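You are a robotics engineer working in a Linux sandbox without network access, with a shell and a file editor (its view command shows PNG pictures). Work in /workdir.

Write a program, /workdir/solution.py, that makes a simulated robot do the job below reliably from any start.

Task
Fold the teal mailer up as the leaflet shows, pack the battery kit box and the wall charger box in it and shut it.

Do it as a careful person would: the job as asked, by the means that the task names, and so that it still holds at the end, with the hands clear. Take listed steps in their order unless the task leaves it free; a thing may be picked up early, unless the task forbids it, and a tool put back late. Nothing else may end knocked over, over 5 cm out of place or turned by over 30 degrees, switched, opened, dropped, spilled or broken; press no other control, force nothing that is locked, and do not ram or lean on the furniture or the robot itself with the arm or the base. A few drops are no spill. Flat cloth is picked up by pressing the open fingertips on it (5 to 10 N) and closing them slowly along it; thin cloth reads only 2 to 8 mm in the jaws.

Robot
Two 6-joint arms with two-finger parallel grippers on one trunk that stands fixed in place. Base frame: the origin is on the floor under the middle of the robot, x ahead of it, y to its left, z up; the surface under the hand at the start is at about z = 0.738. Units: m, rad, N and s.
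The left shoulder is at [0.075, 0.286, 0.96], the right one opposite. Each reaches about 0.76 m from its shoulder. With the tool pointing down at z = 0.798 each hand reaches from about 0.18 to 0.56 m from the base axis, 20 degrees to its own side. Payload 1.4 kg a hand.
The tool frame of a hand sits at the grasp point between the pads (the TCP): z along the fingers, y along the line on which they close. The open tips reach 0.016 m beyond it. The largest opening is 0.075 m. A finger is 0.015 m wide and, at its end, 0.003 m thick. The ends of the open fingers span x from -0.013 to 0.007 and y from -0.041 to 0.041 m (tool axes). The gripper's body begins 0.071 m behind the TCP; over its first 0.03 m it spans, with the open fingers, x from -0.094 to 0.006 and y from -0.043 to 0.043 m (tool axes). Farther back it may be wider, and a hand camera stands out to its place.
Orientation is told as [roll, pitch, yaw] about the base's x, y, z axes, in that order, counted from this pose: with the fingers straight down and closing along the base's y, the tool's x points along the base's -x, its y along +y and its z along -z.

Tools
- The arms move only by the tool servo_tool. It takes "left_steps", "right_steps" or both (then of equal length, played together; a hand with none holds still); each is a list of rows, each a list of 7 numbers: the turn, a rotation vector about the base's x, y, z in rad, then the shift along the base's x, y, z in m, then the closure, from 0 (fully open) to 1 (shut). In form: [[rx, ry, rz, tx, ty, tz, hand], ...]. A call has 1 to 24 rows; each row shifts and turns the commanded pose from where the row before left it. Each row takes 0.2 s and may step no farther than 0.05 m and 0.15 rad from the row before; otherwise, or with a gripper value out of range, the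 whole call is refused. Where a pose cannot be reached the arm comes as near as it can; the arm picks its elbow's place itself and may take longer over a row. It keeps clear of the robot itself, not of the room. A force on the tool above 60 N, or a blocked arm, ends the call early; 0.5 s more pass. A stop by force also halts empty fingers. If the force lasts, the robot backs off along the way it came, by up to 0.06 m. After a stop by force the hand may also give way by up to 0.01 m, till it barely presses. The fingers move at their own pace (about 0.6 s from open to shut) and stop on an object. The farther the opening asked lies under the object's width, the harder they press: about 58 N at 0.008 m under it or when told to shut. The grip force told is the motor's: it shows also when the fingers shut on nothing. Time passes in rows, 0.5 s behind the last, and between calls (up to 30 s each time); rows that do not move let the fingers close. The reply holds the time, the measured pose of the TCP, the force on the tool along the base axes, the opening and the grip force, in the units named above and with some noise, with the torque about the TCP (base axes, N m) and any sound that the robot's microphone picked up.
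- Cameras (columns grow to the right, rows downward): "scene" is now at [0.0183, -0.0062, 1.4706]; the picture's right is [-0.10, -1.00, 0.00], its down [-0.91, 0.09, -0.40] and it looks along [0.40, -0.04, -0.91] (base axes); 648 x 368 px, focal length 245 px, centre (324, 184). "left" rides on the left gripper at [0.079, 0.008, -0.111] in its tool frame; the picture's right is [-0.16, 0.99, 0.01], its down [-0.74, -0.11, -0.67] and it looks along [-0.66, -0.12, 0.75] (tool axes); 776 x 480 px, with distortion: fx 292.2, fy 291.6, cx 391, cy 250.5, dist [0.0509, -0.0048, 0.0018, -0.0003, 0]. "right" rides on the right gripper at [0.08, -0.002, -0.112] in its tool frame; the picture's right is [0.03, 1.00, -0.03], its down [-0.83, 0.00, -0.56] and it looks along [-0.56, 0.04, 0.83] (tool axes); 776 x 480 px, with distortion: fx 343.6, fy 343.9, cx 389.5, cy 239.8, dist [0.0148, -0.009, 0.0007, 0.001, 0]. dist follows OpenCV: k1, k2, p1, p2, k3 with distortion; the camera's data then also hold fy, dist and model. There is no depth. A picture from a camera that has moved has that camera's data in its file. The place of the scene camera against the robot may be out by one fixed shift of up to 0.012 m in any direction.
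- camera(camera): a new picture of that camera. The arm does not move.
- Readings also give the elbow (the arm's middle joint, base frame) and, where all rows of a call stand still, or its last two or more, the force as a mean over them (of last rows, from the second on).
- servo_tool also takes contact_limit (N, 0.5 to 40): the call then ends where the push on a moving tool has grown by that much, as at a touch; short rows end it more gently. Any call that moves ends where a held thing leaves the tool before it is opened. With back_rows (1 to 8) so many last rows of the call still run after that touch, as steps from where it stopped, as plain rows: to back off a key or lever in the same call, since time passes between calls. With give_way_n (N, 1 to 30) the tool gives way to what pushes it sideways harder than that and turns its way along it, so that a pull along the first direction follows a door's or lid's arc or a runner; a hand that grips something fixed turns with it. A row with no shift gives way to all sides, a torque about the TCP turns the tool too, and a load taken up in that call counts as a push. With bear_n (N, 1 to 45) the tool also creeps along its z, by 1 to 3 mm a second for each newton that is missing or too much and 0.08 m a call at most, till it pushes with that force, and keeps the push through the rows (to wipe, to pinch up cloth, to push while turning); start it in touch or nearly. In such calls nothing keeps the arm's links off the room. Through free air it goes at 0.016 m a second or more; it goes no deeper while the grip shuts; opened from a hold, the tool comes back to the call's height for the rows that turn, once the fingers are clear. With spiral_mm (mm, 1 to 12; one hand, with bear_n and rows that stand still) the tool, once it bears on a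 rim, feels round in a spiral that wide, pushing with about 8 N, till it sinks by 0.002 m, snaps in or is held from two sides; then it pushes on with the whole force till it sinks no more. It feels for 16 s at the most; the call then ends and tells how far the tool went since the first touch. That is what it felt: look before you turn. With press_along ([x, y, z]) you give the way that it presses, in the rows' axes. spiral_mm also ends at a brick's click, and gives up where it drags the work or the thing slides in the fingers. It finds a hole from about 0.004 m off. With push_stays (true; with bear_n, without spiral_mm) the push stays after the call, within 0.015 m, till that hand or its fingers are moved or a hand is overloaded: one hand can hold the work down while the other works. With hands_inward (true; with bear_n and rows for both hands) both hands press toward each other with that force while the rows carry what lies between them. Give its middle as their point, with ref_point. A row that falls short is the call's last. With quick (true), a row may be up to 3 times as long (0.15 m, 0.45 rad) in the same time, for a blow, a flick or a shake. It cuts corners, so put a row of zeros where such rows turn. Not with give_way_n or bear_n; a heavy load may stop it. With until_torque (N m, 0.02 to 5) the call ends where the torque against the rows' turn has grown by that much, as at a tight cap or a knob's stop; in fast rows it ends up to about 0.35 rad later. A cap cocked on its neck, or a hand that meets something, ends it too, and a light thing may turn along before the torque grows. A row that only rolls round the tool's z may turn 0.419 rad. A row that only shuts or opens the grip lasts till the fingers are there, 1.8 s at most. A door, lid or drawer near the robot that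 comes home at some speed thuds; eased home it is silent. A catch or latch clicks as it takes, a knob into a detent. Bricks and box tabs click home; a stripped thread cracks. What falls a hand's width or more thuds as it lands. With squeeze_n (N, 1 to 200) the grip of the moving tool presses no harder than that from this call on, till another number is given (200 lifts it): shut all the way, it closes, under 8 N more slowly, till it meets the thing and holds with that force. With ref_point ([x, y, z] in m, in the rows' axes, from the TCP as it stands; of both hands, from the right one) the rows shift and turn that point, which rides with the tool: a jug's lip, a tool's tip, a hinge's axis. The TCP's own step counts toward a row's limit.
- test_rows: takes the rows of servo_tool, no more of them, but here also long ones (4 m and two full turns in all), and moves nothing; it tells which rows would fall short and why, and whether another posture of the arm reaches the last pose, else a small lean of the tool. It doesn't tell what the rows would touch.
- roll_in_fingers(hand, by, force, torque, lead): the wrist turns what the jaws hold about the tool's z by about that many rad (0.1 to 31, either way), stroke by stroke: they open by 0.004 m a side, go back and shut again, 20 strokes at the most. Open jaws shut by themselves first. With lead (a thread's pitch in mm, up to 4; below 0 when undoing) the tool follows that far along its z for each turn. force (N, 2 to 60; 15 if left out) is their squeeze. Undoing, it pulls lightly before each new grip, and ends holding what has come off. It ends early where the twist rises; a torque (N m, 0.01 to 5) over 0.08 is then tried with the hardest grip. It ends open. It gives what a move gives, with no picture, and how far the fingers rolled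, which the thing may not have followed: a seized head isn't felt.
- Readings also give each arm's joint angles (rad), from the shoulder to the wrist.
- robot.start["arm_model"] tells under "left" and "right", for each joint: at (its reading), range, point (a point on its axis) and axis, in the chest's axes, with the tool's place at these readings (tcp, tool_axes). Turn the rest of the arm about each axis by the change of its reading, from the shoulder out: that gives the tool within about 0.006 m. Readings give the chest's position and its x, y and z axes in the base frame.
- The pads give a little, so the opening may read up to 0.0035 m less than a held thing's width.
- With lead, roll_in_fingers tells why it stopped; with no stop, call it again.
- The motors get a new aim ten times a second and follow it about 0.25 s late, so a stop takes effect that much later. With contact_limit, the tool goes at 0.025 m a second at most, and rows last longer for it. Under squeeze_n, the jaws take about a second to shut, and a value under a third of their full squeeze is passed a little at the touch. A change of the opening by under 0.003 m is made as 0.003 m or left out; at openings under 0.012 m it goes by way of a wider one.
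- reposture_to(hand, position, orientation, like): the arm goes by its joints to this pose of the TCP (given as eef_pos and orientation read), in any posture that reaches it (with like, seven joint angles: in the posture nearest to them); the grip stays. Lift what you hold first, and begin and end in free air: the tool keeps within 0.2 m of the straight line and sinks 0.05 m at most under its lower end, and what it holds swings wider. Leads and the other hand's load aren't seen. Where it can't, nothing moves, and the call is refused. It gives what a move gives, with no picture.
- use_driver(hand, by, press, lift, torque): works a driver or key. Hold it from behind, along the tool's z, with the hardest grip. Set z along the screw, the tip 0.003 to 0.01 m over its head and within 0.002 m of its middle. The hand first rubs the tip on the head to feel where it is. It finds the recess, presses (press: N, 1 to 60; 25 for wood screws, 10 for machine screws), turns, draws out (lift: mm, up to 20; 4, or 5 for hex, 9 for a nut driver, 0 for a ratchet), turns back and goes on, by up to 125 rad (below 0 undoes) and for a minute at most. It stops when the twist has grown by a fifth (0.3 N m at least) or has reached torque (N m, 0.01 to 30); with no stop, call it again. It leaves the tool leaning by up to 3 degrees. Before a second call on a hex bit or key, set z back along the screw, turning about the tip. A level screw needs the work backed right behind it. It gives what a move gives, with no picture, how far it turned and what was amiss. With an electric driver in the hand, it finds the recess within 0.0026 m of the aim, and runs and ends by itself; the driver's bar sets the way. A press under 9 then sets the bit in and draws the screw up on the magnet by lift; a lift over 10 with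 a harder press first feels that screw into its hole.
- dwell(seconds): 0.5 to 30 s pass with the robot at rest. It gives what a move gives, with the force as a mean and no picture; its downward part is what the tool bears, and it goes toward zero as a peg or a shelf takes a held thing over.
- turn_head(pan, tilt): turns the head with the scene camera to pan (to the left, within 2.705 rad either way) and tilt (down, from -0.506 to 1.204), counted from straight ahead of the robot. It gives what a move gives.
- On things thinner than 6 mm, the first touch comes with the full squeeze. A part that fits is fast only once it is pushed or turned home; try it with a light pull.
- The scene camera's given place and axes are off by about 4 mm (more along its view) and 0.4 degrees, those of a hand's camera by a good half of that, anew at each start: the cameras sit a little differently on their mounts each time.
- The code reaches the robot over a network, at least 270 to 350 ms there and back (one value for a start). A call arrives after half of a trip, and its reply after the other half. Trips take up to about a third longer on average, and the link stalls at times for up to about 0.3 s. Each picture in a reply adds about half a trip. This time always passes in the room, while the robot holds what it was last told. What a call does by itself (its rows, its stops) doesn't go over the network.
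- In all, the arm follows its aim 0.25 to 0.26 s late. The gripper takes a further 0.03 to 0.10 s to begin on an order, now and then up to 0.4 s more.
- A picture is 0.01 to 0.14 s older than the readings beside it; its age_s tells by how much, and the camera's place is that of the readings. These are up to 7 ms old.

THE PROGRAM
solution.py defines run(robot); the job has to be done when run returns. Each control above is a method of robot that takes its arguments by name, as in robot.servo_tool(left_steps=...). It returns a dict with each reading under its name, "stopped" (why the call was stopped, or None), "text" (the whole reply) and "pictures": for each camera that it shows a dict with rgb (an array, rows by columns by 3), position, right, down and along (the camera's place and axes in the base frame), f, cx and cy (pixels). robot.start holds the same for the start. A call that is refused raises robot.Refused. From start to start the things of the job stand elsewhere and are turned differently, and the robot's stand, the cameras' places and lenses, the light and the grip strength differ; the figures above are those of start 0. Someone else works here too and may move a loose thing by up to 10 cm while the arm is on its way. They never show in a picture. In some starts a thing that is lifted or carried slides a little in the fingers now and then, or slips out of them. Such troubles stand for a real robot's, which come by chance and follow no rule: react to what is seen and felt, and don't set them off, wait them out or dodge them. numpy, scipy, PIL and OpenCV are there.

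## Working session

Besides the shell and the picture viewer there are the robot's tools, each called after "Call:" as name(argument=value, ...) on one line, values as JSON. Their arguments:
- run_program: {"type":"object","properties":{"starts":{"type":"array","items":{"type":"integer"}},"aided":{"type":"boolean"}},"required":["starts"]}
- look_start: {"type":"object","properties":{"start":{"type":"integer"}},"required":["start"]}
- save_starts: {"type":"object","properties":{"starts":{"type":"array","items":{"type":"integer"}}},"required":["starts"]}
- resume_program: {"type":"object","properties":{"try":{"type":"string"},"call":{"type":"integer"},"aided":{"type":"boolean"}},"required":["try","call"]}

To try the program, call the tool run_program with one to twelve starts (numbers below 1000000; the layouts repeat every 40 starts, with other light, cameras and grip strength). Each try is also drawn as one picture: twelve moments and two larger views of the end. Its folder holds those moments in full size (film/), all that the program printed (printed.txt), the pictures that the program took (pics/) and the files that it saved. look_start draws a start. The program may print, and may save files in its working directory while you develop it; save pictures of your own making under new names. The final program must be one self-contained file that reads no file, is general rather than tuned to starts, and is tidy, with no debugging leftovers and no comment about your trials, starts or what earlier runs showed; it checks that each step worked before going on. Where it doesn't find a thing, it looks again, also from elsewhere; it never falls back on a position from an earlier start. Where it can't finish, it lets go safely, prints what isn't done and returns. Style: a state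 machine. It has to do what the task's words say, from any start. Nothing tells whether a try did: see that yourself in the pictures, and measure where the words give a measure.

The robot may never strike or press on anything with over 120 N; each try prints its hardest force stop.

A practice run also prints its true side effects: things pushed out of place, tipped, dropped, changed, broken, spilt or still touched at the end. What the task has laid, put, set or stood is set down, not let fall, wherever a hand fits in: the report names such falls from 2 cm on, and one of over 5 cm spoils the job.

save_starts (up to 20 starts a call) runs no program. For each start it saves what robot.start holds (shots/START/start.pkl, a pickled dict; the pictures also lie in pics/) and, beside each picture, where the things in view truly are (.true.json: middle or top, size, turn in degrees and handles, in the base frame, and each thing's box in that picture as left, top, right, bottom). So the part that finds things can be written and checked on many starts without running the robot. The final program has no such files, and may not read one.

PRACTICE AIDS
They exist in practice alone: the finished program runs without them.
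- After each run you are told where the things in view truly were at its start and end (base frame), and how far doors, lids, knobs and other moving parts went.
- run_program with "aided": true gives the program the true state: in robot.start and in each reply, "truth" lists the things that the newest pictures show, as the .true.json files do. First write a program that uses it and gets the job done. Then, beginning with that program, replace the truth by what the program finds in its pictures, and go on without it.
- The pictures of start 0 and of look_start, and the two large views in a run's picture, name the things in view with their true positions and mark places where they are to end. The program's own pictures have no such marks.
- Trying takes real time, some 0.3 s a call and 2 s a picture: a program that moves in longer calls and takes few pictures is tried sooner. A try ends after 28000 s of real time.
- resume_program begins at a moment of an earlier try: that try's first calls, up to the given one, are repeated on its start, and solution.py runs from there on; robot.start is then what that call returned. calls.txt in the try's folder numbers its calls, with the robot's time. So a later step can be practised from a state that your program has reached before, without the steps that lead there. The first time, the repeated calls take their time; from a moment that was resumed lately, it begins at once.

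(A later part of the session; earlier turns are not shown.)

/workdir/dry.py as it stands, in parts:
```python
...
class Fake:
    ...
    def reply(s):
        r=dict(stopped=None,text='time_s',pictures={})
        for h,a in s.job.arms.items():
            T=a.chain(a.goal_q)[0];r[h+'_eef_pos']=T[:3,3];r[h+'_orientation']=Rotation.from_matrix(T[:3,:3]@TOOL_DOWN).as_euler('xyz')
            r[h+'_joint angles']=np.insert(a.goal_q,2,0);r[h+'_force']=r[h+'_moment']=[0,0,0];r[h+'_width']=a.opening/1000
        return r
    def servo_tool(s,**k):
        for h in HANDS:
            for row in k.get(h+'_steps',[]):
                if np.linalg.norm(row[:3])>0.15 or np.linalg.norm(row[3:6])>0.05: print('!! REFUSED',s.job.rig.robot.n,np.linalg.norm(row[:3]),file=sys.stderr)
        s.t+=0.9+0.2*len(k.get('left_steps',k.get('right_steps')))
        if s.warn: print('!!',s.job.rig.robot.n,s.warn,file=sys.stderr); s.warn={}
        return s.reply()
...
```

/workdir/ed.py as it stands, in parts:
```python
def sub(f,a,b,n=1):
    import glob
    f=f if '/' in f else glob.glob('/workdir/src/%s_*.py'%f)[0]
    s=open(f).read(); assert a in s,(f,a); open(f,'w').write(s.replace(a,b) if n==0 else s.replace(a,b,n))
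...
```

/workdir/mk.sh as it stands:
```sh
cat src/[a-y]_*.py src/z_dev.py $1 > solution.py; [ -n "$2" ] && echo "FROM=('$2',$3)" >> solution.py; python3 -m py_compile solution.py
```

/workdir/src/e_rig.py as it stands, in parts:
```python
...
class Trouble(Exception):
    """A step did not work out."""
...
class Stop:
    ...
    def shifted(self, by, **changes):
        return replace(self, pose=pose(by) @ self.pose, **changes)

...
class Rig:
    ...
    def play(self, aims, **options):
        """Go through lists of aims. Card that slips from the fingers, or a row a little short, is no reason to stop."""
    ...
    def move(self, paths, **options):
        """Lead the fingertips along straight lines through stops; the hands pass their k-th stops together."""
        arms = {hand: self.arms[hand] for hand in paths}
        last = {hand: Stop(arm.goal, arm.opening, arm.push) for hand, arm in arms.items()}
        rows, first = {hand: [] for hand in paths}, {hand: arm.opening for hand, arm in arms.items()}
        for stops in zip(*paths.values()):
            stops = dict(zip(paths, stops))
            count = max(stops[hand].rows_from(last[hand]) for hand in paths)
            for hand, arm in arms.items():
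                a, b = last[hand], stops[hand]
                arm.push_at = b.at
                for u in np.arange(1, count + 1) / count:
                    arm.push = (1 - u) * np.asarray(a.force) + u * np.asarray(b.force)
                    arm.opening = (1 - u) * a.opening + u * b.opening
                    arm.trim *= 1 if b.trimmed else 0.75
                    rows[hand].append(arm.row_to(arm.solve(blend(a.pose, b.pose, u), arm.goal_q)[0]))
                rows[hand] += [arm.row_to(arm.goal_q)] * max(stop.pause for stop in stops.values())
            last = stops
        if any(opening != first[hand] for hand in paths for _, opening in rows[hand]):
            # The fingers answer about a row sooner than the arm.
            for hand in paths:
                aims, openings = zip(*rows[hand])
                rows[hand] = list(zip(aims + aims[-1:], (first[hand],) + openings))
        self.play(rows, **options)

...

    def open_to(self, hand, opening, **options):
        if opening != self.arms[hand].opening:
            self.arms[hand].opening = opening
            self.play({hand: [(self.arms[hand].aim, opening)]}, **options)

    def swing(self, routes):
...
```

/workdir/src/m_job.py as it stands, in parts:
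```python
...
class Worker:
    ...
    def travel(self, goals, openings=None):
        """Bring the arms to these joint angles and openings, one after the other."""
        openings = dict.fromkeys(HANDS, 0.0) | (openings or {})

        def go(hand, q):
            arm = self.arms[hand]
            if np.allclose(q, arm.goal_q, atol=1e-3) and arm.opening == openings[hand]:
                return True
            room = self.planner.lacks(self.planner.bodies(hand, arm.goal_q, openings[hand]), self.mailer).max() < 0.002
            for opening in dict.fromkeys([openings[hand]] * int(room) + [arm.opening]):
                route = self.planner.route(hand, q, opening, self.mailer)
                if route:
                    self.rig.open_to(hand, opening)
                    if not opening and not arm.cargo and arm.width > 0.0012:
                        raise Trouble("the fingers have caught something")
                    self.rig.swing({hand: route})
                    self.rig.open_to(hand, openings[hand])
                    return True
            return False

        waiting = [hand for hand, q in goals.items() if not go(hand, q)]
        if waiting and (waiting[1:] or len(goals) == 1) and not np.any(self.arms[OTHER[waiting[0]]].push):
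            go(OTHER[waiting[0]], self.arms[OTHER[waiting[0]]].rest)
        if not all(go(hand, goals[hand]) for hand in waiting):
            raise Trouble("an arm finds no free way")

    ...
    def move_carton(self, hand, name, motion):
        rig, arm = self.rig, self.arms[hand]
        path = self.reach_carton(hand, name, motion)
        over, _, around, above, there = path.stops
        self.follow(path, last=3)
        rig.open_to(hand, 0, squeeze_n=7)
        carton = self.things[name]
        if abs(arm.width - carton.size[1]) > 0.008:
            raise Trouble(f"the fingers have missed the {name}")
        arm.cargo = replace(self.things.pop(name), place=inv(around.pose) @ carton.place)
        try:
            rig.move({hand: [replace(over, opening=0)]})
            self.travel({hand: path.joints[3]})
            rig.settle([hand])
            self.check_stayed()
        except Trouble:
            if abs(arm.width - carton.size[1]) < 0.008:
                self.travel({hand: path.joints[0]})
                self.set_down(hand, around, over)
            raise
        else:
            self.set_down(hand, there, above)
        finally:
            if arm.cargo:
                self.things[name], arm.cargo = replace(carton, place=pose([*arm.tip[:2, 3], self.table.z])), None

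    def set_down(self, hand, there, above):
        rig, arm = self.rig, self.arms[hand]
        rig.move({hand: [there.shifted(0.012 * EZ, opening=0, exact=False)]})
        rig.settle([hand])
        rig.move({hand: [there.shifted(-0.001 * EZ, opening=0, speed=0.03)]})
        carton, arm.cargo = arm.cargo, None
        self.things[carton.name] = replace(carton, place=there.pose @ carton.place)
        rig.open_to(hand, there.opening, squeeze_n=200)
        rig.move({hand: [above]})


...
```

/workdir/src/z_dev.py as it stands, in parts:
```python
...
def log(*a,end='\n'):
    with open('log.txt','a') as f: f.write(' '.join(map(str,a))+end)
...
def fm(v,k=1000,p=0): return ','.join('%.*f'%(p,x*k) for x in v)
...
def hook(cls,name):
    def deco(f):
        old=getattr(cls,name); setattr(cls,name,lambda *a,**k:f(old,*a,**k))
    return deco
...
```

Call:
resume_program(try="162_start84", call=536)

```text
start 84: the program ran to its end; ended at 1320 s after 40 calls; force stops 0; side effects: post charger broken; the hand isn't clear of post charger; picture: runs/166_start84/film.png
truly, at the start (base frame, m): teal mailer middle [0.393, 0.126, 0.741], turned -85.0 degrees; battery kit box middle [0.324, -0.21, 0.748], turned 74.0 degrees; teal mailer inside top [0.397, 0.127, 0.743], turned -85.0 degrees; wall charger box middle [0.576, -0.089, 0.752], turned 21.0 degrees; teal mailer front wall middle [0.293, 0.117, 0.741], turned to 0.0 degrees (shut 90.0, open 0.0); teal mailer left front ear middle [0.281, 0.251, 0.741], turned to -0.0 degrees (shut 90.0, open 0.0); teal mailer right front ear middle [0.306, -0.017, 0.741], turned to -0.0 degrees (shut 90.0, open 0.0); teal mailer left outer wall middle [0.38, 0.269, 0.741], turned to 0.0 degrees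 (shut 90.0, open 0.0); lens ring middle [0.469, -0.425, 0.755], turned -94.0 degrees; teal mailer left wall top middle [0.376, 0.306, 0.741], turned to 0.0 degrees (shut 90.0, open 0.0); teal mailer right outer wall middle [0.406, -0.016, 0.741], turned to 0.0 degrees (shut 90.0, open 0.0); teal mailer back wall middle [0.494, 0.136, 0.741], turned to -0.0 degrees (shut 90.0, open 0.0); lens ring middle [0.473, -0.374, 0.755], turned -94.0 degrees; teal mailer left inner wall middle [0.373, 0.343, 0.741], turned to 0.0 degrees (shut 90.0, open 0.0); teal mailer right wall top middle [0.41, -0.054, 0.741], turned to 0.0 degrees (shut 90.0, open 0.0); teal mailer left back ear middle [0.48, 0.27, 0.741], turned to 0.0 degrees (shut 90.0, open 0.0)
truly, at the end (base frame, m): teal mailer middle [0.418, 0.064, 0.741], turned -93.0 degrees; battery kit box middle [0.427, 0.097, 0.751], turned -3.0 degrees; teal mailer inside top [0.422, 0.064, 0.743], turned -93.0 degrees; wall charger box middle [0.377, -0.386, 0.752], turned -91.0 degrees; lens ring middle [0.473, -0.374, 0.755], turned -94.0 degrees; lens ring middle [0.469, -0.425, 0.755], turned -94.0 degrees; camera module middle [0.477, -0.311, 0.758], turned -94.0 degrees; sim reader middle [0.525, -0.376, 0.757], turned -94.0 degrees; loudspeaker middle [0.521, -0.432, 0.757], turned -94.0 degrees; parts carrier middle [0.539, -0.353, 0.748], turned -94.0 degrees; earpiece middle [0.533, -0.264, 0.757], turned -94.0 degrees; phone battery pack middle [0.596, -0.374, 0.758], turned -94.0 degrees; charging coil middle [0.59, -0.453, 0.755], turned -94.0 degrees; charging port board middle [0.6, -0.31, 0.757], turned -94.0 degrees; logic board middle [0.604, -0.258, 0.757], turned -94.0 degrees; yellow cloth middle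 [0.33, 0.689, 0.758], its own corners [[0.411, 0.714, 0.746], [0.37, 0.645, 0.742], [0.249, 0.655, 0.741], [0.274, 0.794, 0.742]], 29% lying open
truly, parts that move: teal mailer front wall turns from 90 (shut) to 0 (open) degrees: 0 at the start, 0 to 0 on the way, 0 at the end; teal mailer left front ear turns from 90 (shut) to 0 (open) degrees: -0 at the start, -0 to -0 on the way, -0 at the end; teal mailer right front ear turns from 90 (shut) to 0 (open) degrees: -0 at the start, -0 to -0 on the way, -0 at the end; teal mailer left outer wall turns from 90 (shut) to 0 (open) degrees: 0 at the start, 0 to 0 on the way, 0 at the end; teal mailer left wall top turns from 90 (shut) to 0 (open) degrees: 0 at the start, 0 to 0 on the way, 0 at the end; teal mailer right outer wall turns from 90 (shut) to 0 (open) degrees: 0 at the start, 0 to 0 on the way, 0 at the end; teal mailer back wall turns from 90 (shut) to 0 (open) degrees: -0 at the start, -0 to -0 on the way, -0 at the end; teal mailer left inner wall turns from 90 (shut) to 0 (open) degrees: 0 at the start, 0 to 0 on the way, 0 at the end
56:55.9/0.2 50:49.8/0.0 49:48.6/0.0 48:47.9/0.1 47:46.7/0.1 46:46.0/0.1 45.5:46.0/0.0 45:44.8/0.8 44.5:44.5/3.0 44:44.5/4.3 43.5:44.1/4.7 43:44.1/5.7 42.5:43.3/8.7 42:42.9/8.6 
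46:46.0/0.1 45:44.8/0.1 44:44.1/1.5 43:42.6/9.0 42:42.2/0.0CRACK 42:42.2/0.2 42:42.2/0.1 41.5:41.0/0.0 41:41.0/0.0 
41:41.0/0.0 41:41.0/0.1 41:41.0/0.0 41:41.0/0.0 55:55.1/0.0 46:46.0/0.1 45:44.8/0.0 44:44.1/0.1 43:42.9/0.0 42:42.2/0.0 
41:41.0/0.1 40.5:39.9/0.1 40:39.9/0.1 39.5:39.9/0.0 39:39.1/0.0 38.5:38.0/0.1 38:38.0/0.0
```

```bash
cd /workdir && grep -n "cargo" src/*.py; grep -n "self.width\|def row_to" -A1 src/b_arm.py | head -30; cat ed.py; grep -n "squeeze_n" src/*.py
```

```text
src/b_arm.py:94:        self.cargo = None
src/e_rig.py:110:        hitches, carrying = 0, any(self.arms[hand].cargo for hand in aims)
src/e_rig.py:252:            if not arm.cargo and arm.width > 0.001 and hand != holder:
src/g_plan.py:136:            if arm.cargo:
src/g_plan.py:137:                balls = np.vstack([carry(arm.true_tcp(q, arm.way) @ TIP, arm.cargo.balls()), balls])
src/m_job.py:126:                    if not opening and not arm.cargo and arm.width > 0.0012:
src/m_job.py:402:        arm.cargo = replace(self.things.pop(name), place=inv(around.pose) @ carton.place)
src/m_job.py:416:            if arm.cargo:
src/m_job.py:417:                self.things[name], arm.cargo = replace(carton, place=pose([*arm.tip[:2, 3], self.table.z])), None
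src/m_job.py:424:        carton, arm.cargo = arm.cargo, None
113:        self.width = reply[self.hand + "_width"]
114-
--
234:    def row_to(self, q):
235-        """The aim and opening for a servo row; the aim leads the joints by their lag, so that they come to rest at q."""
def sub(f,a,b,n=1):
    import glob
    f=f if '/' in f else glob.glob('/workdir/src/%s_*.py'%f)[0]
    s=open(f).read(); assert a in s,(f,a); open(f,'w').write(s.replace(a,b) if n==0 else s.replace(a,b,n))
def cut(f,a,b,new=''):
    import glob
    f=f if '/' in f else glob.glob('/workdir/src/%s_*.py'%f)[0]
    s=open(f).read(); i=s.index(a); j=s.index(b,i+1) if b else len(s); open(f,'w').write(s[:i]+new+s[j:])
src/e_rig.py:244:            self.move({hand: [replace(pressed, opening=0, pause=12)]}, squeeze_n=2)
src/e_rig.py:246:            self.play({hand: [(arm.aim, arm.opening)]}, squeeze_n=200)
src/e_rig.py:254:        self.play({hand: [arm.row_to(arm.q)] * 3 for hand, arm in self.arms.items()}, squeeze_n=200)
src/m_job.py:398:        rig.open_to(hand, 0, squeeze_n=7)
src/m_job.py:426:        rig.open_to(hand, there.opening, squeeze_n=200)
```

```bash
cd /workdir && python3 - <<'EOF'
from ed import *
sub('b','''        self.width = reply[self.hand + "_width"]
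''','''        self.width, self.grip = reply[self.hand + "_width"], reply[self.hand + "_finger_force"]
''')
sub('e','arm.opening = (1 - u) * a.opening + u * b.opening','arm.opening = b.opening + (1 - u) * (a.opening - b.opening)')
sub('e','''    def open_to(self, hand, opening, **options):
        if opening != self.arms[hand].opening:
            self.arms[hand].opening = opening
            self.play({hand: [(self.arms[hand].aim, opening)]}, **options)
''','''    def open_to(self, hand, opening):
        if opening != self.arms[hand].opening:
            self.arms[hand].opening = opening
            self.play({hand: [(self.arms[hand].aim, opening)]})

    def clasp(self, hand, width):
        """Close on a light box, each time with a run-up and a little further, until the fingers press it gently."""
        arm = self.arms[hand]
        for opening in np.arange(width + 4, width - 8, -0.7):
            arm.opening = opening
            self.play({hand: [(arm.aim, opening + run_up) for run_up in (4, 4, 0, 0)]})
            if arm.grip > 4.5:
                return
        raise Trouble("the fingers have missed a box")
''')
sub('m','''        openings = dict.fromkeys(HANDS, 0.0) | (openings or {})''','''        openings = {hand: arm.opening if arm.cargo else 0.0 for hand, arm in self.arms.items()} | (openings or {})''')
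sub('m','''        rig.open_to(hand, 0, squeeze_n=7)
        carton = self.things[name]
        if abs(arm.width - carton.size[1]) > 0.008:
            raise Trouble(f"the fingers have missed the {name}")
''','''        carton = self.things[name]
        rig.clasp(hand, carton.size[1] / MM)
''')
sub('m','rig.move({hand: [replace(over, opening=0)]})','rig.move({hand: [replace(over, opening=arm.opening)]})')
sub('m','if abs(arm.width - carton.size[1]) < 0.008:','if arm.grip > 1.5:')
sub('m','there.shifted(0.012 * EZ, opening=0, exact=False)','there.shifted(0.012 * EZ, opening=arm.opening)')
sub('m','there.shifted(-0.001 * EZ, opening=0, speed=0.03)','there.shifted(-0.001 * EZ, opening=arm.opening, speed=0.03)')
sub('m','rig.open_to(hand, there.opening, squeeze_n=200)','rig.open_to(hand, there.opening)')
EOF
grep -n "open_to(" src/*.py; sed -n 86,104p src/b_arm.py; ls runs/162_start84/ck*; cat exp/one.py exp/w3.py; cat mv.sh lg.sh
```

```text
src/e_rig.py:256:    def open_to(self, hand, opening):
src/m_job.py:125:                    self.rig.open_to(hand, opening)
src/m_job.py:129:                    self.rig.open_to(hand, openings[hand])
src/m_job.py:424:        rig.open_to(hand, there.opening)
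        self.aim_q = self.q0.copy()
        self.aim = self.tcp0.copy()
        self.aim_known = True
        self.way = np.zeros(6)
        self.trim = np.zeros(6)
        self.push = np.zeros(3)
        self.push_at = np.zeros(3)
        self.opening = WIDE
        self.cargo = None
        # The lag of each joint is linear in (1, load, way, way * |load|).
        self.lag = np.zeros((6, 4))
        self.lag[:, 2] = [0.006, 0.008, 0.008, 0.018, 0.014, 0.012]
        self.lag[1:3, 3] = 0.0013
        spread = [[0.004, 1e-6, 0.004, 1e-6]] + [[0.004, 0.001, 0.004, 0.0007]] * 2 + [[0.005, 0.01, 0.007, 0.01]] * 3
        self.lag_cov = np.array([np.diag(s) ** 2 for s in spread])
        self.take(start)
        aside = pose([0.27, SIDE[hand] * 0.5, 0.96], attitude(SIDE[hand] * 20, 10))
        self.rest = self.reach(aside)[0]

runs/162_start84/ck_0039_.pkl
runs/162_start84/ck_0066_.pkl
runs/162_start84/ck_0094_.pkl
runs/162_start84/ck_0111_.pkl
runs/162_start84/ck_0129_.pkl
runs/162_start84/ck_0145_.pkl
runs/162_start84/ck_0161_.pkl
runs/162_start84/ck_0178_.pkl
runs/162_start84/ck_0196_.pkl
runs/162_start84/ck_0216_.pkl
runs/162_start84/ck_0230_.pkl
runs/162_start84/ck_0242_.pkl
runs/162_start84/ck_0261_.pkl
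runs/162_start84/ck_0280_.pkl
runs/162_start84/ck_0304_.pkl
runs/162_start84/ck_0320_.pkl
runs/162_start84/ck_0338_.pkl
runs/162_start84/ck_0355_.pkl
runs/162_start84/ck_0373_.pkl
runs/162_start84/ck_0390_.pkl
runs/162_start84/ck_0406_.pkl
runs/162_start84/ck_0418_.pkl
runs/162_start84/ck_0445_.pkl
runs/162_start84/ck_0458_.pkl
runs/162_start84/ck_0484_.pkl
runs/162_start84/ck_0499_.pkl
runs/162_start84/ck_0530_.pkl
runs/162_start84/ck_0553_.pkl
runs/162_start84/ck_0570_.pkl
runs/162_start84/ck_0586_.pkl
runs/162_start84/ck_0603_.pkl
runs/162_start84/ck_0621_.pkl
runs/162_start84/ck_0648_.pkl
runs/162_start84/ck_0650_.pkl
MOST=1; UNTIL=lambda job: job.rig.robot.n>FROM[1]+5
MOST=3
awk -v a=$2 -v b=$3 '$1>=a && $1<=b' runs/$1/moves.txt | sed "s/ q[0-9.]*//g; s/|$4 [^|]*//" | grep '|'; echo
for d in "$@"; do for f in runs/$d/log.txt runs/${d}_*/log.txt; do [ -f $f ] || continue; echo "== $f"; sed 's/ [lr][TI]=[-0-9()]*//g; s/  */ /g; s/stopped in row.*the held thing left the tool.*/LEFT/; s/ hand out of reach.*row [0-9]*: / OOR /; s/; the commanded pose.*//; s/ [0-9]s$//; s/^In state /!! /' $f | grep -v "true *$" | grep -v '^cal' | cut -c1-170 | awk '{k=$0; sub(/^ *\[[0-9]*\]/,"",k); if(k==p&&/OOR/)next; p=k; if($2=="saw"){$1="";$2="";printf " >%s",$0}else printf "\n%s",$0}END{print ""}' | sed 's/  */ /g'; done; done
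```

```bash
cd /workdir && cat src/z_dev.py; sh mk.sh exp/one.py 162_start84 530
```

```text
import pickle, time, os, traceback, glob, hashlib
np.set_printoptions(precision=1, suppress=True, linewidth=200)
TRUE={n:'teal mailer '+{'front':'front wall','back':'back wall','flap':'tuck flap'}.get(n,n.replace('wing','lid wing').replace('outer','outer wall').replace('inner','inner wall').replace('top','wall top')) for n in PANELS if n!='base'}
SHORT={n:{'lid':'lid','flap':'flap'}.get(n,''.join(w[0] if w in HANDS else w[0].upper() for w in n.split())) for n in TRUE}
def log(*a,end='\n'):
    with open('log.txt','a') as f: f.write(' '.join(map(str,a))+end)
def key_of(r): return hashlib.md5(repr([r.get(k) for k in ('left_eef_pos','right_eef_pos','left_joint angles','right_joint angles','left_force')]).encode()).hexdigest()[:8]
class Spy:
    def __init__(s, robot, n=0):
        s.r=robot; s.n=n; s.start=robot.start; s.Refused=robot.Refused; s.truth={}; s.note(robot.start); s.last=robot.start; s.t=0
    def note(s, r):
        for t in r.get('truth') or []: s.truth[t['name']]=t; t['n']=s.n
        s.t=r.get('time_s',0)
    def __getattr__(s, name):
        f=getattr(s.r,name)
        def g(**k):
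            s.n+=1; r=f(**k); s.last=r
            if name=='camera': s.note(r)
            for l in r['text'].split('\n'):
                if not any(l.startswith(p) for p in ('left_','right_','time_s','chest','head pan','left joints','right joints','taken','stops so far')): log('   [%d] %s'%(s.n,l[:110]))
            return r
        return g
def plain(o):
    if isinstance(o,Spy): return None
    if isinstance(o,Counter): return o
    if isinstance(o,dict): return {k:plain(v) for k,v in o.items()}
    if isinstance(o,list): return [plain(v) for v in o]
    if isinstance(o,View): return ('__view__',o.name,dict(rgb=o.rgb,f=o.focal[0],fy=o.focal[1],cx=o.centre[0]+.5,cy=o.centre[1]+.5,dist=o.dist,position=o.pose[:3,3],right=o.pose[:3,0],down=o.pose[:3,1],along=o.pose[:3,2]),o.cov,np.packbits(o.free))
    if type(o).__name__ in ('Job','Rig','Arm','Planner','Mailer','Carton','Table'): return ('__obj__',type(o).__name__,plain(o.__dict__))
    return o
def rich(o):
    if isinstance(o,Counter): return o
    if isinstance(o,dict): return {k:rich(v) for k,v in o.items()}
    if isinstance(o,list): return [rich(v) for v in o]
    if isinstance(o,tuple) and o and isinstance(o[0],str):
        if o[0]=='__obj__':
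            c=globals()[o[1]]; x=c.__new__(c); x.__dict__.update(rich(o[2])); return Mailer(x.place,x.angles) if c is Mailer else x
        if o[0]=='__view__':
            v=View(o[1],o[2]); v.cov=o[3]; v.free=np.unpackbits(o[4])[:v.free.size].reshape(v.free.shape); return v
    return o
def load(path,robot=None):
    n,st=pickle.load(open(path,'rb')); job=rich(st)
    job.arms=job.planner.arms=job.rig.arms; job.things=job.planner.things
    job.rig.robot=Spy(robot,n) if robot else None
    job.__dict__.setdefault('clicked',set()); job.__dict__.setdefault('latching',set()); job.__dict__.setdefault('holder',None); job.__dict__.setdefault('filled',False); job.__dict__.setdefault('leeway',0.005)
    if job.table and not isinstance(job.table.__dict__.get('snags'),dict): job.table.snags={True:Counter(),False:Counter()}
    return job
def ck(run,n=9999): return load([f for f in sorted(glob.glob('/workdir/runs/%s/ck_*.pkl'%(run+'*'*(len(run)==3)))) if int(f[-9:-5])<=n][-1])
def fm(v,k=1000,p=0): return ','.join('%.*f'%(p,x*k) for x in v)
def told(paths): return ' '.join("%s%s%s"%(p.hand[0], str(np.round(p.values).astype(int).tolist()).replace(' ',''), " ".join("%s%d@%d" % (n, l.max() / MM, l.argmax()) for n, l in zip("RMTDO", p.lacks.T) if l.max() > 0.003)) for p in paths)
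def hook(cls,name):
    def deco(f):
        old=getattr(cls,name); setattr(cls,name,lambda *a,**k:f(old,*a,**k))
    return deco
@hook(Picks,'__init__')
def _(old,s,*a): old(s,*a); Picks.last=s
@hook(Path,'__init__')
def _(old,s,*a): old(s,*a); s.values=Picks.last.values
def instrument(job):
    S=job.rig.robot; G=globals(); G['print']=log; tr=track_mailer
    def track(views,states):
        t0=time.process_time(); seen=tr(views,states); before,expected=states[0],states[-1]; m=seen.mailer; T={n:S.truth[t]['now'] for n,t in TRUE.items() if t in S.truth and S.truth[t]['n']>S.n-3}
        pickle.dump(plain(dict(views=views,states=list(states),true=T)),open('sight_%04d.pkl'%S.n,'wb'))
        log(' %d saw %.2f'%(S.n,seen.share()),'@%s/%.1f'%(fm(m.place[:2,3]),m.heading/DEG) if np.linalg.norm((spot_of(m)-spot_of(before))*[1,1,.1])>.003 else '','tilt%.1f'%(np.arccos(m.place[2,2])/DEG) if m.place[2,2]<.9997 else '',
            *['%s=%.0f%s'%(SHORT[n],a,'(%.0f)'%T[n] if abs(T.get(n,a)-a)>3 else '') for n,a in m.angles.items() if abs(a-before.angles[n])>4 or abs(a-expected.angles[n])>8 or abs(T.get(n,a)-a)>6],'%.0fs'%(time.process_time()-t0))
        return seen
    G['track_mailer']=track
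    @hook(Worker,'plan')
    def _(old,s,*c,**k):
        t=time.process_time(); name=next(iter(c[0].values())).func.__name__; lim=k.pop('limit',None); p=old(s,*c,limit=9,**k); l=s.planner.lacks_of(p); b=l[-len(p[0].stops):]
        if name not in ('watch','look_at','shift_carton') or l.max()>0.004: log('%d PLAN'%S.n,name,told(p),'B%d@%d'%(b.max()/MM,b.argmax()) if b.max()>.003 else '','%.0fs'%(time.process_time()-t))
        if l.max()>(lim or old.__kwdefaults__['limit']): raise Cramped("there is no room for a motion")
        return p
    @hook(Rig,'move')
    def _(old,s,paths,**k):
        if STEP and WATCH[0]<=S.n<WATCH[1] and len(next(iter(paths.values())))>1:
            for i in range(len(next(iter(paths.values())))): s.move({h:p[i:i+1] for h,p in paths.items()},**k)
            return
        try: old(s,paths,**k)
        finally:
            B=inv(job.mailer.lying().place)
            with open('moves.txt','a') as f: f.write('%d'%S.n+''.join(' |%s %s e%s F%s p%s w%.1f q%.2f'%(h[0],fm((B@a.tip)[:3,3]),fm(B[:3,:3]@gap(a.goal,a.tip)[0],p=1),fm(B[:3,:3]@a.force,1),fm(B[:3,:3]@a.push,1),a.width*1000,a.q[2]) for h,a in s.arms.items() if h in paths or np.any(a.push))+'\n')
        if WATCH[0]<=S.n<WATCH[1]:
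            for c in WATCH[2:]: s.look(c)
            t=S.truth.get('teal mailer back wall'); log('   %d true'%S.n,'@%s/%.0f'%(fm(t['pivot']),np.arctan2(t['axis'][0],-t['axis'][1])/DEG) if t and t['n']>S.n-3 else '',*['%s=%.0f'%(SHORT[n],S.truth[t]['now']) for n,t in TRUE.items() if t in S.truth and S.truth[t]['n']>S.n-3 and abs(S.truth[t]['now']-job.mailer.angles[n])>3])
    @hook(Worker,'spot_cartons')
    def _(old,s,*a):
        was=dict(s.things); r=old(s,*a)
        for c in s.cartons:
            if c.name not in was or np.linalg.norm(gap(c.place,was[c.name].place)[0])>0.006 or abs(np.sin(c.heading-was[c.name].heading))>0.1: log('  box',c.name[0],fm(c.place[:2,3]),'%.0f'%(c.heading/DEG),'was %s %.0f'%(fm(was[c.name].place[:2,3]),was[c.name].heading/DEG) if c.name in was else '')
        return r
    @hook(Arm,'calibrate')
    def _(old,s,*a): s.fit=old(s,*a)
    @hook(Worker,'calibrate')
    def _(old,s):
        old(s); log('cal',*[np.round(a.fit,1) for a in s.arms.values()])
WATCH=(0,0); UNTIL=lambda job:False; SETUP=lambda job:None
def run(robot):
    if robot.start.get('time_s',9)>1:
        f=glob.glob('/workdir/runs/%s/ck_%04d*.pkl'%FROM) or glob.glob('/workdir/runs/%s*/ck_%04d*.pkl'%FROM)
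        job=load(f[-1],robot); log('resumed',f[-1])
    else: job=Job(Spy(robot))
    instrument(job); S=job.rig.robot; saved=S.n; t0=time.time(); r0=job.tries['recovering']
    try:
        SETUP(job)
        while job.state!='done' and not UNTIL(job) and job.tries['recovering']<r0+MOST:
            job.step()
            if S.n>saved:
                saved=S.n; pickle.dump((S.n,plain(job)),open('ck_%04d_.pkl'%S.n,'wb'))
    except Exception: log(traceback.format_exc()[-900:])
    log('END',job.state,S.n,'real %.0f cpu %.0f'%(time.time()-t0,time.process_time()))
MOST=4; STEP=False
```

Call:
resume_program(try="162_start84", call=530)

```text
start 84: the program ran to its end; ended at 1276 s after 20 calls; force stops 0; side effects: post charger was dropped, not set down; wall charger box was let fall 7 cm into its place; picture: runs/167_start84/film.png
truly, at the start (base frame, m): teal mailer middle [0.393, 0.126, 0.741], turned -85.0 degrees; battery kit box middle [0.324, -0.21, 0.748], turned 74.0 degrees; teal mailer inside top [0.397, 0.127, 0.743], turned -85.0 degrees; wall charger box middle [0.576, -0.089, 0.752], turned 21.0 degrees; teal mailer front wall middle [0.293, 0.117, 0.741], turned to 0.0 degrees (shut 90.0, open 0.0); teal mailer left front ear middle [0.281, 0.251, 0.741], turned to -0.0 degrees (shut 90.0, open 0.0); teal mailer right front ear middle [0.306, -0.017, 0.741], turned to -0.0 degrees (shut 90.0, open 0.0); teal mailer left outer wall middle [0.38, 0.269, 0.741], turned to 0.0 degrees (shut 90.0, open 0.0); lens ring middle [0.469, -0.425, 0.755], turned -94.0 degrees; teal mailer left wall top middle [0.376, 0.306, 0.741], turned to 0.0 degrees (shut 90.0, open 0.0); teal mailer right outer wall middle [0.406, -0.016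, 0.741], turned to 0.0 degrees (shut 90.0, open 0.0); teal mailer back wall middle [0.494, 0.136, 0.741], turned to -0.0 degrees (shut 90.0, open 0.0); lens ring middle [0.473, -0.374, 0.755], turned -94.0 degrees; teal mailer left inner wall middle [0.373, 0.343, 0.741], turned to 0.0 degrees (shut 90.0, open 0.0); teal mailer right wall top middle [0.41, -0.054, 0.741], turned to 0.0 degrees (shut 90.0, open 0.0); teal mailer left back ear middle [0.48, 0.27, 0.741], turned to 0.0 degrees (shut 90.0, open 0.0)
truly, at the end (base frame, m): teal mailer middle [0.418, 0.064, 0.741], turned -93.0 degrees; battery kit box middle [0.427, 0.097, 0.751], turned -3.0 degrees; teal mailer inside top [0.422, 0.064, 0.743], turned -93.0 degrees; wall charger box middle [0.36, -0.286, 0.752], turned -93.0 degrees; camera module middle [0.481, -0.26, 0.758], turned -94.0 degrees; camera module middle [0.477, -0.311, 0.758], turned -94.0 degrees; lens ring middle [0.473, -0.374, 0.755], turned -94.0 degrees; earpiece middle [0.533, -0.264, 0.757], turned -94.0 degrees; vibration motor middle [0.529, -0.317, 0.757], turned -94.0 degrees; sim reader middle [0.525, -0.376, 0.757], turned -94.0 degrees; lens ring middle [0.469, -0.425, 0.755], turned -94.0 degrees; teal mailer right lid wing middle [0.479, -0.063, 0.876], turned to 1.3 degrees (shut 90.0, open 0.0); teal mailer right wall top middle [0.412, -0.041, 0.81], turned to 94.5 degrees (shut 90.0, open 0.0); parts carrier middle [0.539, -0.353, 0.748], turned -94.0 degrees; teal mailer right outer wall middle [0.412, -0.045, 0.776], turned to 89.6 degrees (shut 90.0, open 0.0); teal mailer right front ear middle [0.376, -0.039, 0.775], turned to 89.6 degrees (shut 90.0, open 0.0)
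truly, parts that move: teal mailer front wall turns from 90 (shut) to 0 (open) degrees: 0 at the start, 0 to 145.4 on the way, 89.4 at the end; teal mailer left front ear turns from 90 (shut) to 0 (open) degrees: -0 at the start, -17.9 to 158.1 on the way, 89.6 at the end; teal mailer right front ear turns from 90 (shut) to 0 (open) degrees: -0 at the start, -18.8 to 158 on the way, 89.6 at the end; teal mailer left outer wall turns from 90 (shut) to 0 (open) degrees: 0 at the start, -4.5 to 90.5 on the way, 89.6 at the end; teal mailer left wall top turns from 90 (shut) to 0 (open) degrees: 0 at the start, -0.4 to 94.3 on the way, 91.2 at the end; teal mailer right outer wall turns from 90 (shut) to 0 (open) degrees: 0 at the start, -3 to 90.4 on the way, 89.6 at the end; teal mailer back wall turns from 90 (shut) to 0 (open) degrees: -0 at the start, -0 to 145.5 on the way, 89.4 at the end; teal mailer left inner wall turns from 90 (shut) to 0 (open) degrees: 0 at the start, 0 to 127.8 on the way, 88.2 at the end
```

```bash
cd /workdir && sh lg.sh 167; sh mv.sh 167_start84 530 570 l
```

```text
== runs/167_start84/log.txt

resumed /workdir/runs/162_start84/ck_0530_.pkl
 [550] LEFT
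!! pack: LEFT
END recover 550 real 32 cpu 2
535 |r -18,-452,39 e-0.3,-0.5,0.3 F0,-0,1 p0,0,0 w74.9
536 |r -19,-452,7 e-1.2,-0.5,0.1 F-0,0,-0 p0,0,0 w74.9
549 |r -16,-452,56 e1.1,0.3,-1.2 F0,0,-2 p0,0,0 w44.1
```

```bash
cd /workdir && tail -4 runs/167_start84/calls.txt | cut -c1-300; grep -n "left the tool" runs/167_start84/log.txt; cat > exp/g1.py <<'EOF'
MOST=1; UNTIL=lambda job: job.rig.robot.n>FROM[1]+5
@hook(Rig,'send')
def _(old,s,aims,**k):
    if any(a.cargo for a in s.arms.values()): aims={h:a[:3] for h,a in aims.items()}
    r=old(s,aims,**k); a=s.arms['right']; log(s.robot.n,'ask %.1f w %.1f g %.1f'%(a.opening,a.width*1000,a.grip),fm(a.tip[:3,3]),fm(a.tip[:3,1],1,2)); return r
EOF
sh mk.sh exp/g1.py 162_start84 530
```

```text
547 1268.8 s servo_tool
548 1270.4 s servo_tool
549 1272.3 s servo_tool
550 1275.4 s servo_tool
2:   [550] stopped in row 7 (right hand): the held thing left the tool; the commanded pose is now the measured one
3:In state pack: stopped in row 7 (right hand): the held thing left the tool; the commanded pose is now the measured one
```

Call:
resume_program(try="162_start84", call=530)

```text
start 84: the program ran to its end; ended at 1307 s after 43 calls; force stops 0; side effects: none; picture: runs/168_start84/film.png
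truly, at the start (base frame, m): teal mailer middle [0.393, 0.126, 0.741], turned -85.0 degrees; battery kit box middle [0.324, -0.21, 0.748], turned 74.0 degrees; teal mailer inside top [0.397, 0.127, 0.743], turned -85.0 degrees; wall charger box middle [0.576, -0.089, 0.752], turned 21.0 degrees; teal mailer front wall middle [0.293, 0.117, 0.741], turned to 0.0 degrees (shut 90.0, open 0.0); teal mailer left front ear middle [0.281, 0.251, 0.741], turned to -0.0 degrees (shut 90.0, open 0.0); teal mailer right front ear middle [0.306, -0.017, 0.741], turned to -0.0 degrees (shut 90.0, open 0.0); teal mailer left outer wall middle [0.38, 0.269, 0.741], turned to 0.0 degrees (shut 90.0, open 0.0); lens ring middle [0.469, -0.425, 0.755], turned -94.0 degrees; teal mailer left wall top middle [0.376, 0.306, 0.741], turned to 0.0 degrees (shut 90.0, open 0.0); teal mailer right outer wall middle [0.406, -0.016, 0.741], turned to 0.0 degrees (shut 90.0, open 0.0); teal mailer back wall middle [0.494, 0.136, 0.741], turned to -0.0 degrees (shut 90.0, open 0.0); lens ring middle [0.473, -0.374, 0.755], turned -94.0 degrees; teal mailer left inner wall middle [0.373, 0.343, 0.741], turned to 0.0 degrees (shut 90.0, open 0.0); teal mailer right wall top middle [0.41, -0.054, 0.741], turned to 0.0 degrees (shut 90.0, open 0.0); teal mailer left back ear middle [0.48, 0.27, 0.741], turned to 0.0 degrees (shut 90.0, open 0.0)
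truly, at the end (base frame, m): teal mailer middle [0.418, 0.064, 0.741], turned -93.0 degrees; battery kit box middle [0.427, 0.097, 0.751], turned -3.0 degrees; teal mailer inside top [0.422, 0.064, 0.743], turned -93.0 degrees; wall charger box middle [0.421, 0.027, 0.755], turned -3.0 degrees; teal mailer right lid wing middle [0.479, -0.063, 0.876], turned to 1.3 degrees (shut 90.0, open 0.0); teal mailer right wall top middle [0.412, -0.041, 0.81], turned to 94.5 degrees (shut 90.0, open 0.0); teal mailer right outer wall middle [0.412, -0.044, 0.776], turned to 89.6 degrees (shut 90.0, open 0.0); teal mailer right inner wall middle [0.412, -0.037, 0.776], turned to 84.9 degrees (shut 90.0, open 0.0); teal mailer lid middle [0.487, 0.06, 0.875], turned to -0.9 degrees (shut 90.0, open 0.0); teal mailer tuck flap middle [0.49, 0.06, 0.971], turned to -0.0 degrees (shut 90.0, open 0.0); teal mailer front wall middle [0.351, 0.068, 0.775], turned to 89.4 degrees (shut 90.0, open 0.0); teal mailer back wall middle [0.485, 0.06, 0.776], turned to 89.4 degrees (shut 90.0, open 0.0); teal mailer left wall top middle [0.424, 0.169, 0.81], turned to 91.2 degrees (shut 90.0, open 0.0); teal mailer left inner wall middle [0.424, 0.165, 0.776], turned to 88.2 degrees (shut 90.0, open 0.0); teal mailer left lid wing middle [0.494, 0.183, 0.876], turned to 0.1 degrees (shut 90.0, open 0.0); teal mailer left front ear middle [0.388, 0.171, 0.775], turned to 89.6 degrees (shut 90.0, open 0.0)
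truly, parts that move: teal mailer front wall turns from 90 (shut) to 0 (open) degrees: 0 at the start, 0 to 89.4 on the way, 89.4 at the end; teal mailer left front ear turns from 90 (shut) to 0 (open) degrees: -0 at the start, -0 to 89.6 on the way, 89.6 at the end; teal mailer right front ear turns from 90 (shut) to 0 (open) degrees: -0 at the start, -0 to 89.6 on the way, 89.6 at the end; teal mailer left outer wall turns from 90 (shut) to 0 (open) degrees: 0 at the start, 0 to 89.6 on the way, 89.6 at the end; teal mailer left wall top turns from 90 (shut) to 0 (open) degrees: 0 at the start, 0 to 91.2 on the way, 91.2 at the end; teal mailer right outer wall turns from 90 (shut) to 0 (open) degrees: 0 at the start, 0 to 89.6 on the way, 89.6 at the end; teal mailer back wall turns from 90 (shut) to 0 (open) degrees: -0 at the start, -0 to 89.4 on the way, 89.4 at the end; teal mailer left inner wall turns from 90 (shut) to 0 (open) degrees: 0 at the start, 0 to 88.2 on the way, 88.2 at the end
```

```bash
cd /workdir && sh lg.sh 168
```

```text
== runs/168_start84/log.txt

resumed /workdir/runs/162_start84/ck_0530_.pkl
531 ask 75.0 w 74.9 g 0.0 400,15,893 -0.94,0.34,0.00
532 ask 75.0 w 74.9 g 0.1 417,-189,881 0.26,0.96,-0.07
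533 ask 75.0 w 74.9 g 0.0 384,-380,794 1.00,0.00,0.00
535 ask 75.0 w 74.9 g 0.0 381,-382,773 1.00,-0.02,-0.00
536 ask 75.0 w 74.9 g 0.1 380,-381,741 1.00,-0.03,-0.01
537 ask 75.0 w 74.9 g 0.0 383,-382,741 1.00,-0.02,0.00
538 ask 75.0 w 74.9 g 0.1 381,-382,740 1.00,-0.02,-0.00
539 ask 49.9 w 49.8 g 0.0 380,-381,739 1.00,-0.02,-0.00
540 ask 49.2 w 48.6 g 0.1 380,-381,739 1.00,-0.02,-0.00
541 ask 48.5 w 48.6 g 0.1 380,-381,739 1.00,-0.02,-0.00
542 ask 47.8 w 47.9 g 0.0 380,-381,739 1.00,-0.02,-0.00
543 ask 47.1 w 46.7 g 0.0 380,-381,739 1.00,-0.02,-0.00
544 ask 46.4 w 46.7 g 0.1 380,-381,739 1.00,-0.02,-0.00
545 ask 45.7 w 46.0 g 0.0 380,-381,739 1.00,-0.02,-0.00
546 ask 45.0 w 44.8 g 0.0 380,-381,739 1.00,-0.02,-0.00
547 ask 44.3 w 44.5 g 2.5 380,-381,739 1.00,-0.02,-0.00
548 ask 43.6 w 44.1 g 4.3 380,-381,739 1.00,-0.02,-0.00
549 ask 42.9 w 44.1 g 5.0 380,-381,739 1.00,-0.02,-0.00
550 ask 42.9 w 44.1 g 4.9 381,-381,769 1.00,-0.02,0.00
551 ask 42.9 w 44.1 g 5.1 382,-381,790 1.00,-0.02,0.01
552 ask 42.9 w 44.1 g 4.5 367,-309,810 0.99,-0.06,-0.10
553 ask 42.9 w 44.1 g 5.3 381,-255,831 0.97,0.22,-0.08
554 ask 42.9 w 43.7 g 4.7 400,-207,851 0.83,0.56,-0.02
555 ask 42.9 w 43.7 g 4.7 411,-154,873 0.57,0.82,0.02
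556 ask 42.9 w 43.7 g 4.6 413,-97,901 0.23,0.97,0.02
557 ask 42.9 w 43.7 g 5.1 418,-22,870 0.05,1.00,-0.02
558 ask 42.9 w 43.7 g 4.9 426,26,831 0.06,1.00,-0.01
559 ask 42.9 w 43.7 g 5.5 426,27,829 0.07,1.00,-0.01
560 ask 42.9 w 43.7 g 4.9 428,30,831 0.07,1.00,-0.00
561 ask 42.9 w 43.7 g 4.8 429,31,832 0.07,1.00,0.00
562 ask 42.9 w 43.7 g 4.9 428,31,834 0.06,1.00,-0.00
564 ask 42.9 w 43.7 g 4.5 425,29,800 0.06,1.00,-0.01
565 ask 42.9 w 43.7 g 4.8 426,31,767 0.06,1.00,-0.01
566 ask 42.9 w 43.7 g 4.7 426,32,757 0.05,1.00,-0.01
567 ask 42.9 w 44.1 g 4.7 427,33,749 0.05,1.00,-0.00
568 ask 53.9 w 54.0 g 0.0 429,36,749 0.05,1.00,0.00
569 ask 53.9 w 54.0 g 0.1 429,35,840 0.05,1.00,0.01
570 ask 0.0 w 0.0 g 44.0 428,33,839 0.06,1.00,0.00
571 ask 0.0 w 0.0 g 44.1 396,-54,894 -0.94,0.34,-0.00
END clear 573 real 77 cpu 2
```

```bash
cd /workdir && cat > solution.py <<'EOF'
def run(robot):
    def go(*ws,**k):
        r=robot.servo_tool(right_steps=[[0]*6+[1-w/75] for w in ws],**k); print('%g:%.1f/%.1f%s'%(ws[-1],r['right_width']*1000,r['right_finger_force'],'CRACK'*('crack' in r['text'])),end=' '); return r
    go(56,squeeze_n=200)
    for k in range(3):
        for w in (46,45,44,43,42):
            go(w+7,w+7,w+7,w,w)
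        print()
    for k in range(2):
        for w in (46,45,44,43,42):
            go(w+7,w)
        print()
    for w in (41.5,41,40.5,40,39.5,39,38.5,38):
        if 'crack' in go(w+7,w+7,w+7,w,w)['text']: break
EOF
grep -l "pack: stopped in row.*left\|clear: stopped in row.*left" runs/*/log.txt | head -20
```

```text
runs/100_start23/log.txt
runs/109_start30/log.txt
runs/111_start58/log.txt
runs/141_start29/log.txt
runs/144_start67/log.txt
runs/167_start84/log.txt
```

Call:
resume_program(try="162_start84", call=536)

```text
start 84: the program ran to its end; ended at 1319 s after 34 calls; force stops 0; side effects: post charger broken; the hand isn't clear of post charger; picture: runs/169_start84/film.png
truly, at the start (base frame, m): teal mailer middle [0.393, 0.126, 0.741], turned -85.0 degrees; battery kit box middle [0.324, -0.21, 0.748], turned 74.0 degrees; teal mailer inside top [0.397, 0.127, 0.743], turned -85.0 degrees; wall charger box middle [0.576, -0.089, 0.752], turned 21.0 degrees; teal mailer front wall middle [0.293, 0.117, 0.741], turned to 0.0 degrees (shut 90.0, open 0.0); teal mailer left front ear middle [0.281, 0.251, 0.741], turned to -0.0 degrees (shut 90.0, open 0.0); teal mailer right front ear middle [0.306, -0.017, 0.741], turned to -0.0 degrees (shut 90.0, open 0.0); teal mailer left outer wall middle [0.38, 0.269, 0.741], turned to 0.0 degrees (shut 90.0, open 0.0); lens ring middle [0.469, -0.425, 0.755], turned -94.0 degrees; teal mailer left wall top middle [0.376, 0.306, 0.741], turned to 0.0 degrees (shut 90.0, open 0.0); teal mailer right outer wall middle [0.406, -0.016, 0.741], turned to 0.0 degrees (shut 90.0, open 0.0); teal mailer back wall middle [0.494, 0.136, 0.741], turned to -0.0 degrees (shut 90.0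, open 0.0); lens ring middle [0.473, -0.374, 0.755], turned -94.0 degrees; teal mailer left inner wall middle [0.373, 0.343, 0.741], turned to 0.0 degrees (shut 90.0, open 0.0); teal mailer right wall top middle [0.41, -0.054, 0.741], turned to 0.0 degrees (shut 90.0, open 0.0); teal mailer left back ear middle [0.48, 0.27, 0.741], turned to 0.0 degrees (shut 90.0, open 0.0)
truly, at the end (base frame, m): teal mailer middle [0.418, 0.064, 0.741], turned -93.0 degrees; battery kit box middle [0.427, 0.097, 0.751], turned -3.0 degrees; teal mailer inside top [0.422, 0.064, 0.743], turned -93.0 degrees; wall charger box middle [0.377, -0.386, 0.752], turned -91.0 degrees; lens ring middle [0.473, -0.374, 0.755], turned -94.0 degrees; lens ring middle [0.469, -0.425, 0.755], turned -94.0 degrees; camera module middle [0.477, -0.311, 0.758], turned -94.0 degrees; sim reader middle [0.525, -0.376, 0.757], turned -94.0 degrees; loudspeaker middle [0.521, -0.432, 0.757], turned -94.0 degrees; parts carrier middle [0.539, -0.353, 0.748], turned -94.0 degrees; earpiece middle [0.533, -0.264, 0.757], turned -94.0 degrees; phone battery pack middle [0.596, -0.374, 0.758], turned -94.0 degrees; charging coil middle [0.59, -0.453, 0.755], turned -94.0 degrees; charging port board middle [0.6, -0.31, 0.757], turned -94.0 degrees; logic board middle [0.604, -0.258, 0.757], turned -94.0 degrees; yellow cloth middle [0.33, 0.689, 0.758], its own corners [[0.411, 0.714, 0.746], [0.37, 0.645, 0.742], [0.249, 0.655, 0.741], [0.274, 0.794, 0.742]], 29% lying open
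truly, parts that move: teal mailer front wall turns from 90 (shut) to 0 (open) degrees: 0 at the start, 0 to 0 on the way, 0 at the end; teal mailer left front ear turns from 90 (shut) to 0 (open) degrees: -0 at the start, -0 to -0 on the way, -0 at the end; teal mailer right front ear turns from 90 (shut) to 0 (open) degrees: -0 at the start, -0 to -0 on the way, -0 at the end; teal mailer left outer wall turns from 90 (shut) to 0 (open) degrees: 0 at the start, 0 to 0 on the way, 0 at the end; teal mailer left wall top turns from 90 (shut) to 0 (open) degrees: 0 at the start, 0 to 0 on the way, 0 at the end; teal mailer right outer wall turns from 90 (shut) to 0 (open) degrees: 0 at the start, 0 to 0 on the way, 0 at the end; teal mailer back wall turns from 90 (shut) to 0 (open) degrees: -0 at the start, -0 to -0 on the way, -0 at the end; teal mailer left inner wall turns from 90 (shut) to 0 (open) degrees: 0 at the start, 0 to 0 on the way, 0 at the end
56:55.9/0.2 46:46.0/0.3 45:44.8/1.1 44:44.5/2.4 43:43.7/7.0 42:43.3/8.2 
46:46.4/0.0 45:45.2/0.0 44:42.9/8.5 43:43.7/3.7 42:42.9/7.6 
46:46.0/0.1 45:45.2/0.2 44:44.5/1.2 43:43.3/0.1CRACK 42:42.2/0.1 
46:46.4/0.0 45:45.2/0.1 44:44.5/0.1 43:43.3/0.0 42:42.2/0.1 
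46:46.4/0.1 45:45.2/0.0 44:44.5/0.0 43:43.3/0.0 42:42.2/0.0 
41.5:41.4/0.0 41:41.4/0.1 40.5:40.3/0.1 40:40.3/0.0 39.5:39.1/0.1 39:39.1/0.1 38.5:38.4/0.1 38:38.4/0.0
```

```bash
cd /workdir && for r in 163 164 165; do echo "== $r"; cat runs/${r}_*/printed.txt; ls runs/${r}_*/ | head -20 | tr '\n' ' '; done; grep -h "left the tool" runs/{100_start23,109_start30,111_start58,141_start29,144_start67}/log.txt | grep "In state"; for r in 141_start29 144_start67; do sh lg.sh $r | grep -B2 -A2 '!! \(pack\|clear\): LEFT'; done
```

```text
== 163
Traceback (most recent call last):
  File "solution.py", line 2, in run
    r=robot.camera(camera='right'); print([(t['name'],t['size'],t['yaw'],t['centre']) for t in r['truth'] if 'box' in t['name']],r['right_eef_pos'],r['right_orientation'])
                                                                                                                                 ~^^^^^^^^^^^^^^^^^
KeyError: 'right_eef_pos'
calls.txt film film.png pics printed.txt solution.py == 164
[[0.08, 0.045, 0.025]]
52 {'squeeze_n': 200} t 1252.6 w 0.0517 F 0.1 []
0 {'squeeze_n': 2} t 1254.0 w 0.0429 F 10.4 []
52 {'squeeze_n': 200} t 1255.1 w 0.0524 F 0.1 ['heard: crack']
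0 {'squeeze_n': 4} t 1257.0 w 0.0407 F 7.5 []
52 {'squeeze_n': 200} t 1258.3 w 0.0517 F 0.0 []
0 {'squeeze_n': 7} t 1260.2 w 0.0407 F 6.1 []
52 {'squeeze_n': 200} t 1261.3 w 0.0517 F 0.1 []
40 {'squeeze_n': 7} t 1264.0 w 0.0399 F 0.0 []
75 {'squeeze_n': 200} t 1265.3 w 0.0749 F 0.1 []
0 {'squeeze_n': 4} t 1269.7 w 0.0331 F 4.3 []
75 {'squeeze_n': 200} t 1271.5 w 0.0745 F 0.0 []
0 {'squeeze_n': 7} t 1276.1 w 0.0327 F 8.0 []
75 {'squeeze_n': 200} t 1277.4 w 0.0749 F 0.1 []
0 {'squeeze_n': 7} t 1281.8 w 0.0323 F 5.0 []
75 {'squeeze_n': 200} t 1283.1 w 0.0749 F 0.1 []
0 {'squeeze_n': 7} t 1287.1 w 0.0319 F 10.7 []
0 {'squeeze_n': 9} t 1288.6 w 0.0319 F 11.0 []
0 {'squeeze_n': 12} t 1290.0 w 0.0319 F 10.4 []
0 {'squeeze_n': 15} t 1291.4 w 0.0319 F 10.8 []
0 {'squeeze_n': 18} t 1292.9 w 0.0315 F 16.0 []
0 {'squeeze_n': 22} t 1294.5 w 0.0308 F 17.6 []
0 {'squeeze_n': 26} t 1296.0 w 0.0274 F 23.4 []
0 {'squeeze_n': 30} t 1297.6 w 0.0236 F 26.7 []
0 {'squeeze_n': 36} t 1299.1 w 0.0213 F 33.8 []
0 {'squeeze_n': 44} t 1300.6 w 0.0213 F 34.2 []
calls.txt film film.png pics printed.txt solution.py == 165
52:52.8/0 46:44.8/1 45:45.2/1 44.5:44.5/2 44:43.3/8 43.5:42.9/8 43:41.4/9 42.5:43.3/0 42:43.3/0 
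47:47.5/0 42.5:42.2/4 0:36.1/16CRACK 0:33.8/7 47:47.1/0 42.5:44.1/0 0:33.8/9 0:33.8/9 47:46.7/0 42.5:43.7/0 0:33.8/11 0:33.8/10 47:46.7/0 42.5:43.7/0 0:33.1/6 0:33.1/6 
75:74.9/0 0:33.4/4 75:74.9/0 0:32.7/5 75:74.9/0 0:31.9/5 75:74.9/0 0:31.9/10 75:74.9/0 0:31.9/10 75:74.9/0 0:31.9/10 75:74.9/0 0:31.9/10 75:74.9/0 0:31.9/10 75:74.9/0 0:31.9/9 75:74.9/0 0:31.9/10 75:74.9/0 0:31.9/10 75:74.9/0 0:31.9/10 calls.txt film film.png printed.txt solution.py In state clear: stopped in row 15 (left hand): the held thing left the tool; the commanded pose is now the measured one
In state clear: stopped in row 5 (right hand): the held thing left the tool; the commanded pose is now the measured one
In state clear: stopped in row 5 (right hand): the held thing left the tool; the commanded pose is now the measured one
In state clear: stopped in row 5 (right hand): the held thing left the tool; the commanded pose is now the measured one
In state clear: stopped in row 15 (right hand): the held thing left the tool; the commanded pose is now the measured one
In state pack: stopped in row 5 (right hand): the held thing left the tool; the commanded pose is now the measured one
 box w 502,-184 86 
 [75] LEFT
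!! clear: LEFT > 0.94
 box w 340,-202 2 was 352,-216 0 > 0.94
121 PLAN lift_front l[58,111,6] r[107,78,107,2,-14] > 0.94 @403,165/-14.6 B=-0
446 PLAN drag l[-30,42,25] > 0.72 @424,69/-0.8
 [528] LEFT
!! pack: LEFT > 0.73
 box b 385,-178 -90 was 381,-177 0 > 0.71
 box b 428,42 180 was 426,36 -1
```

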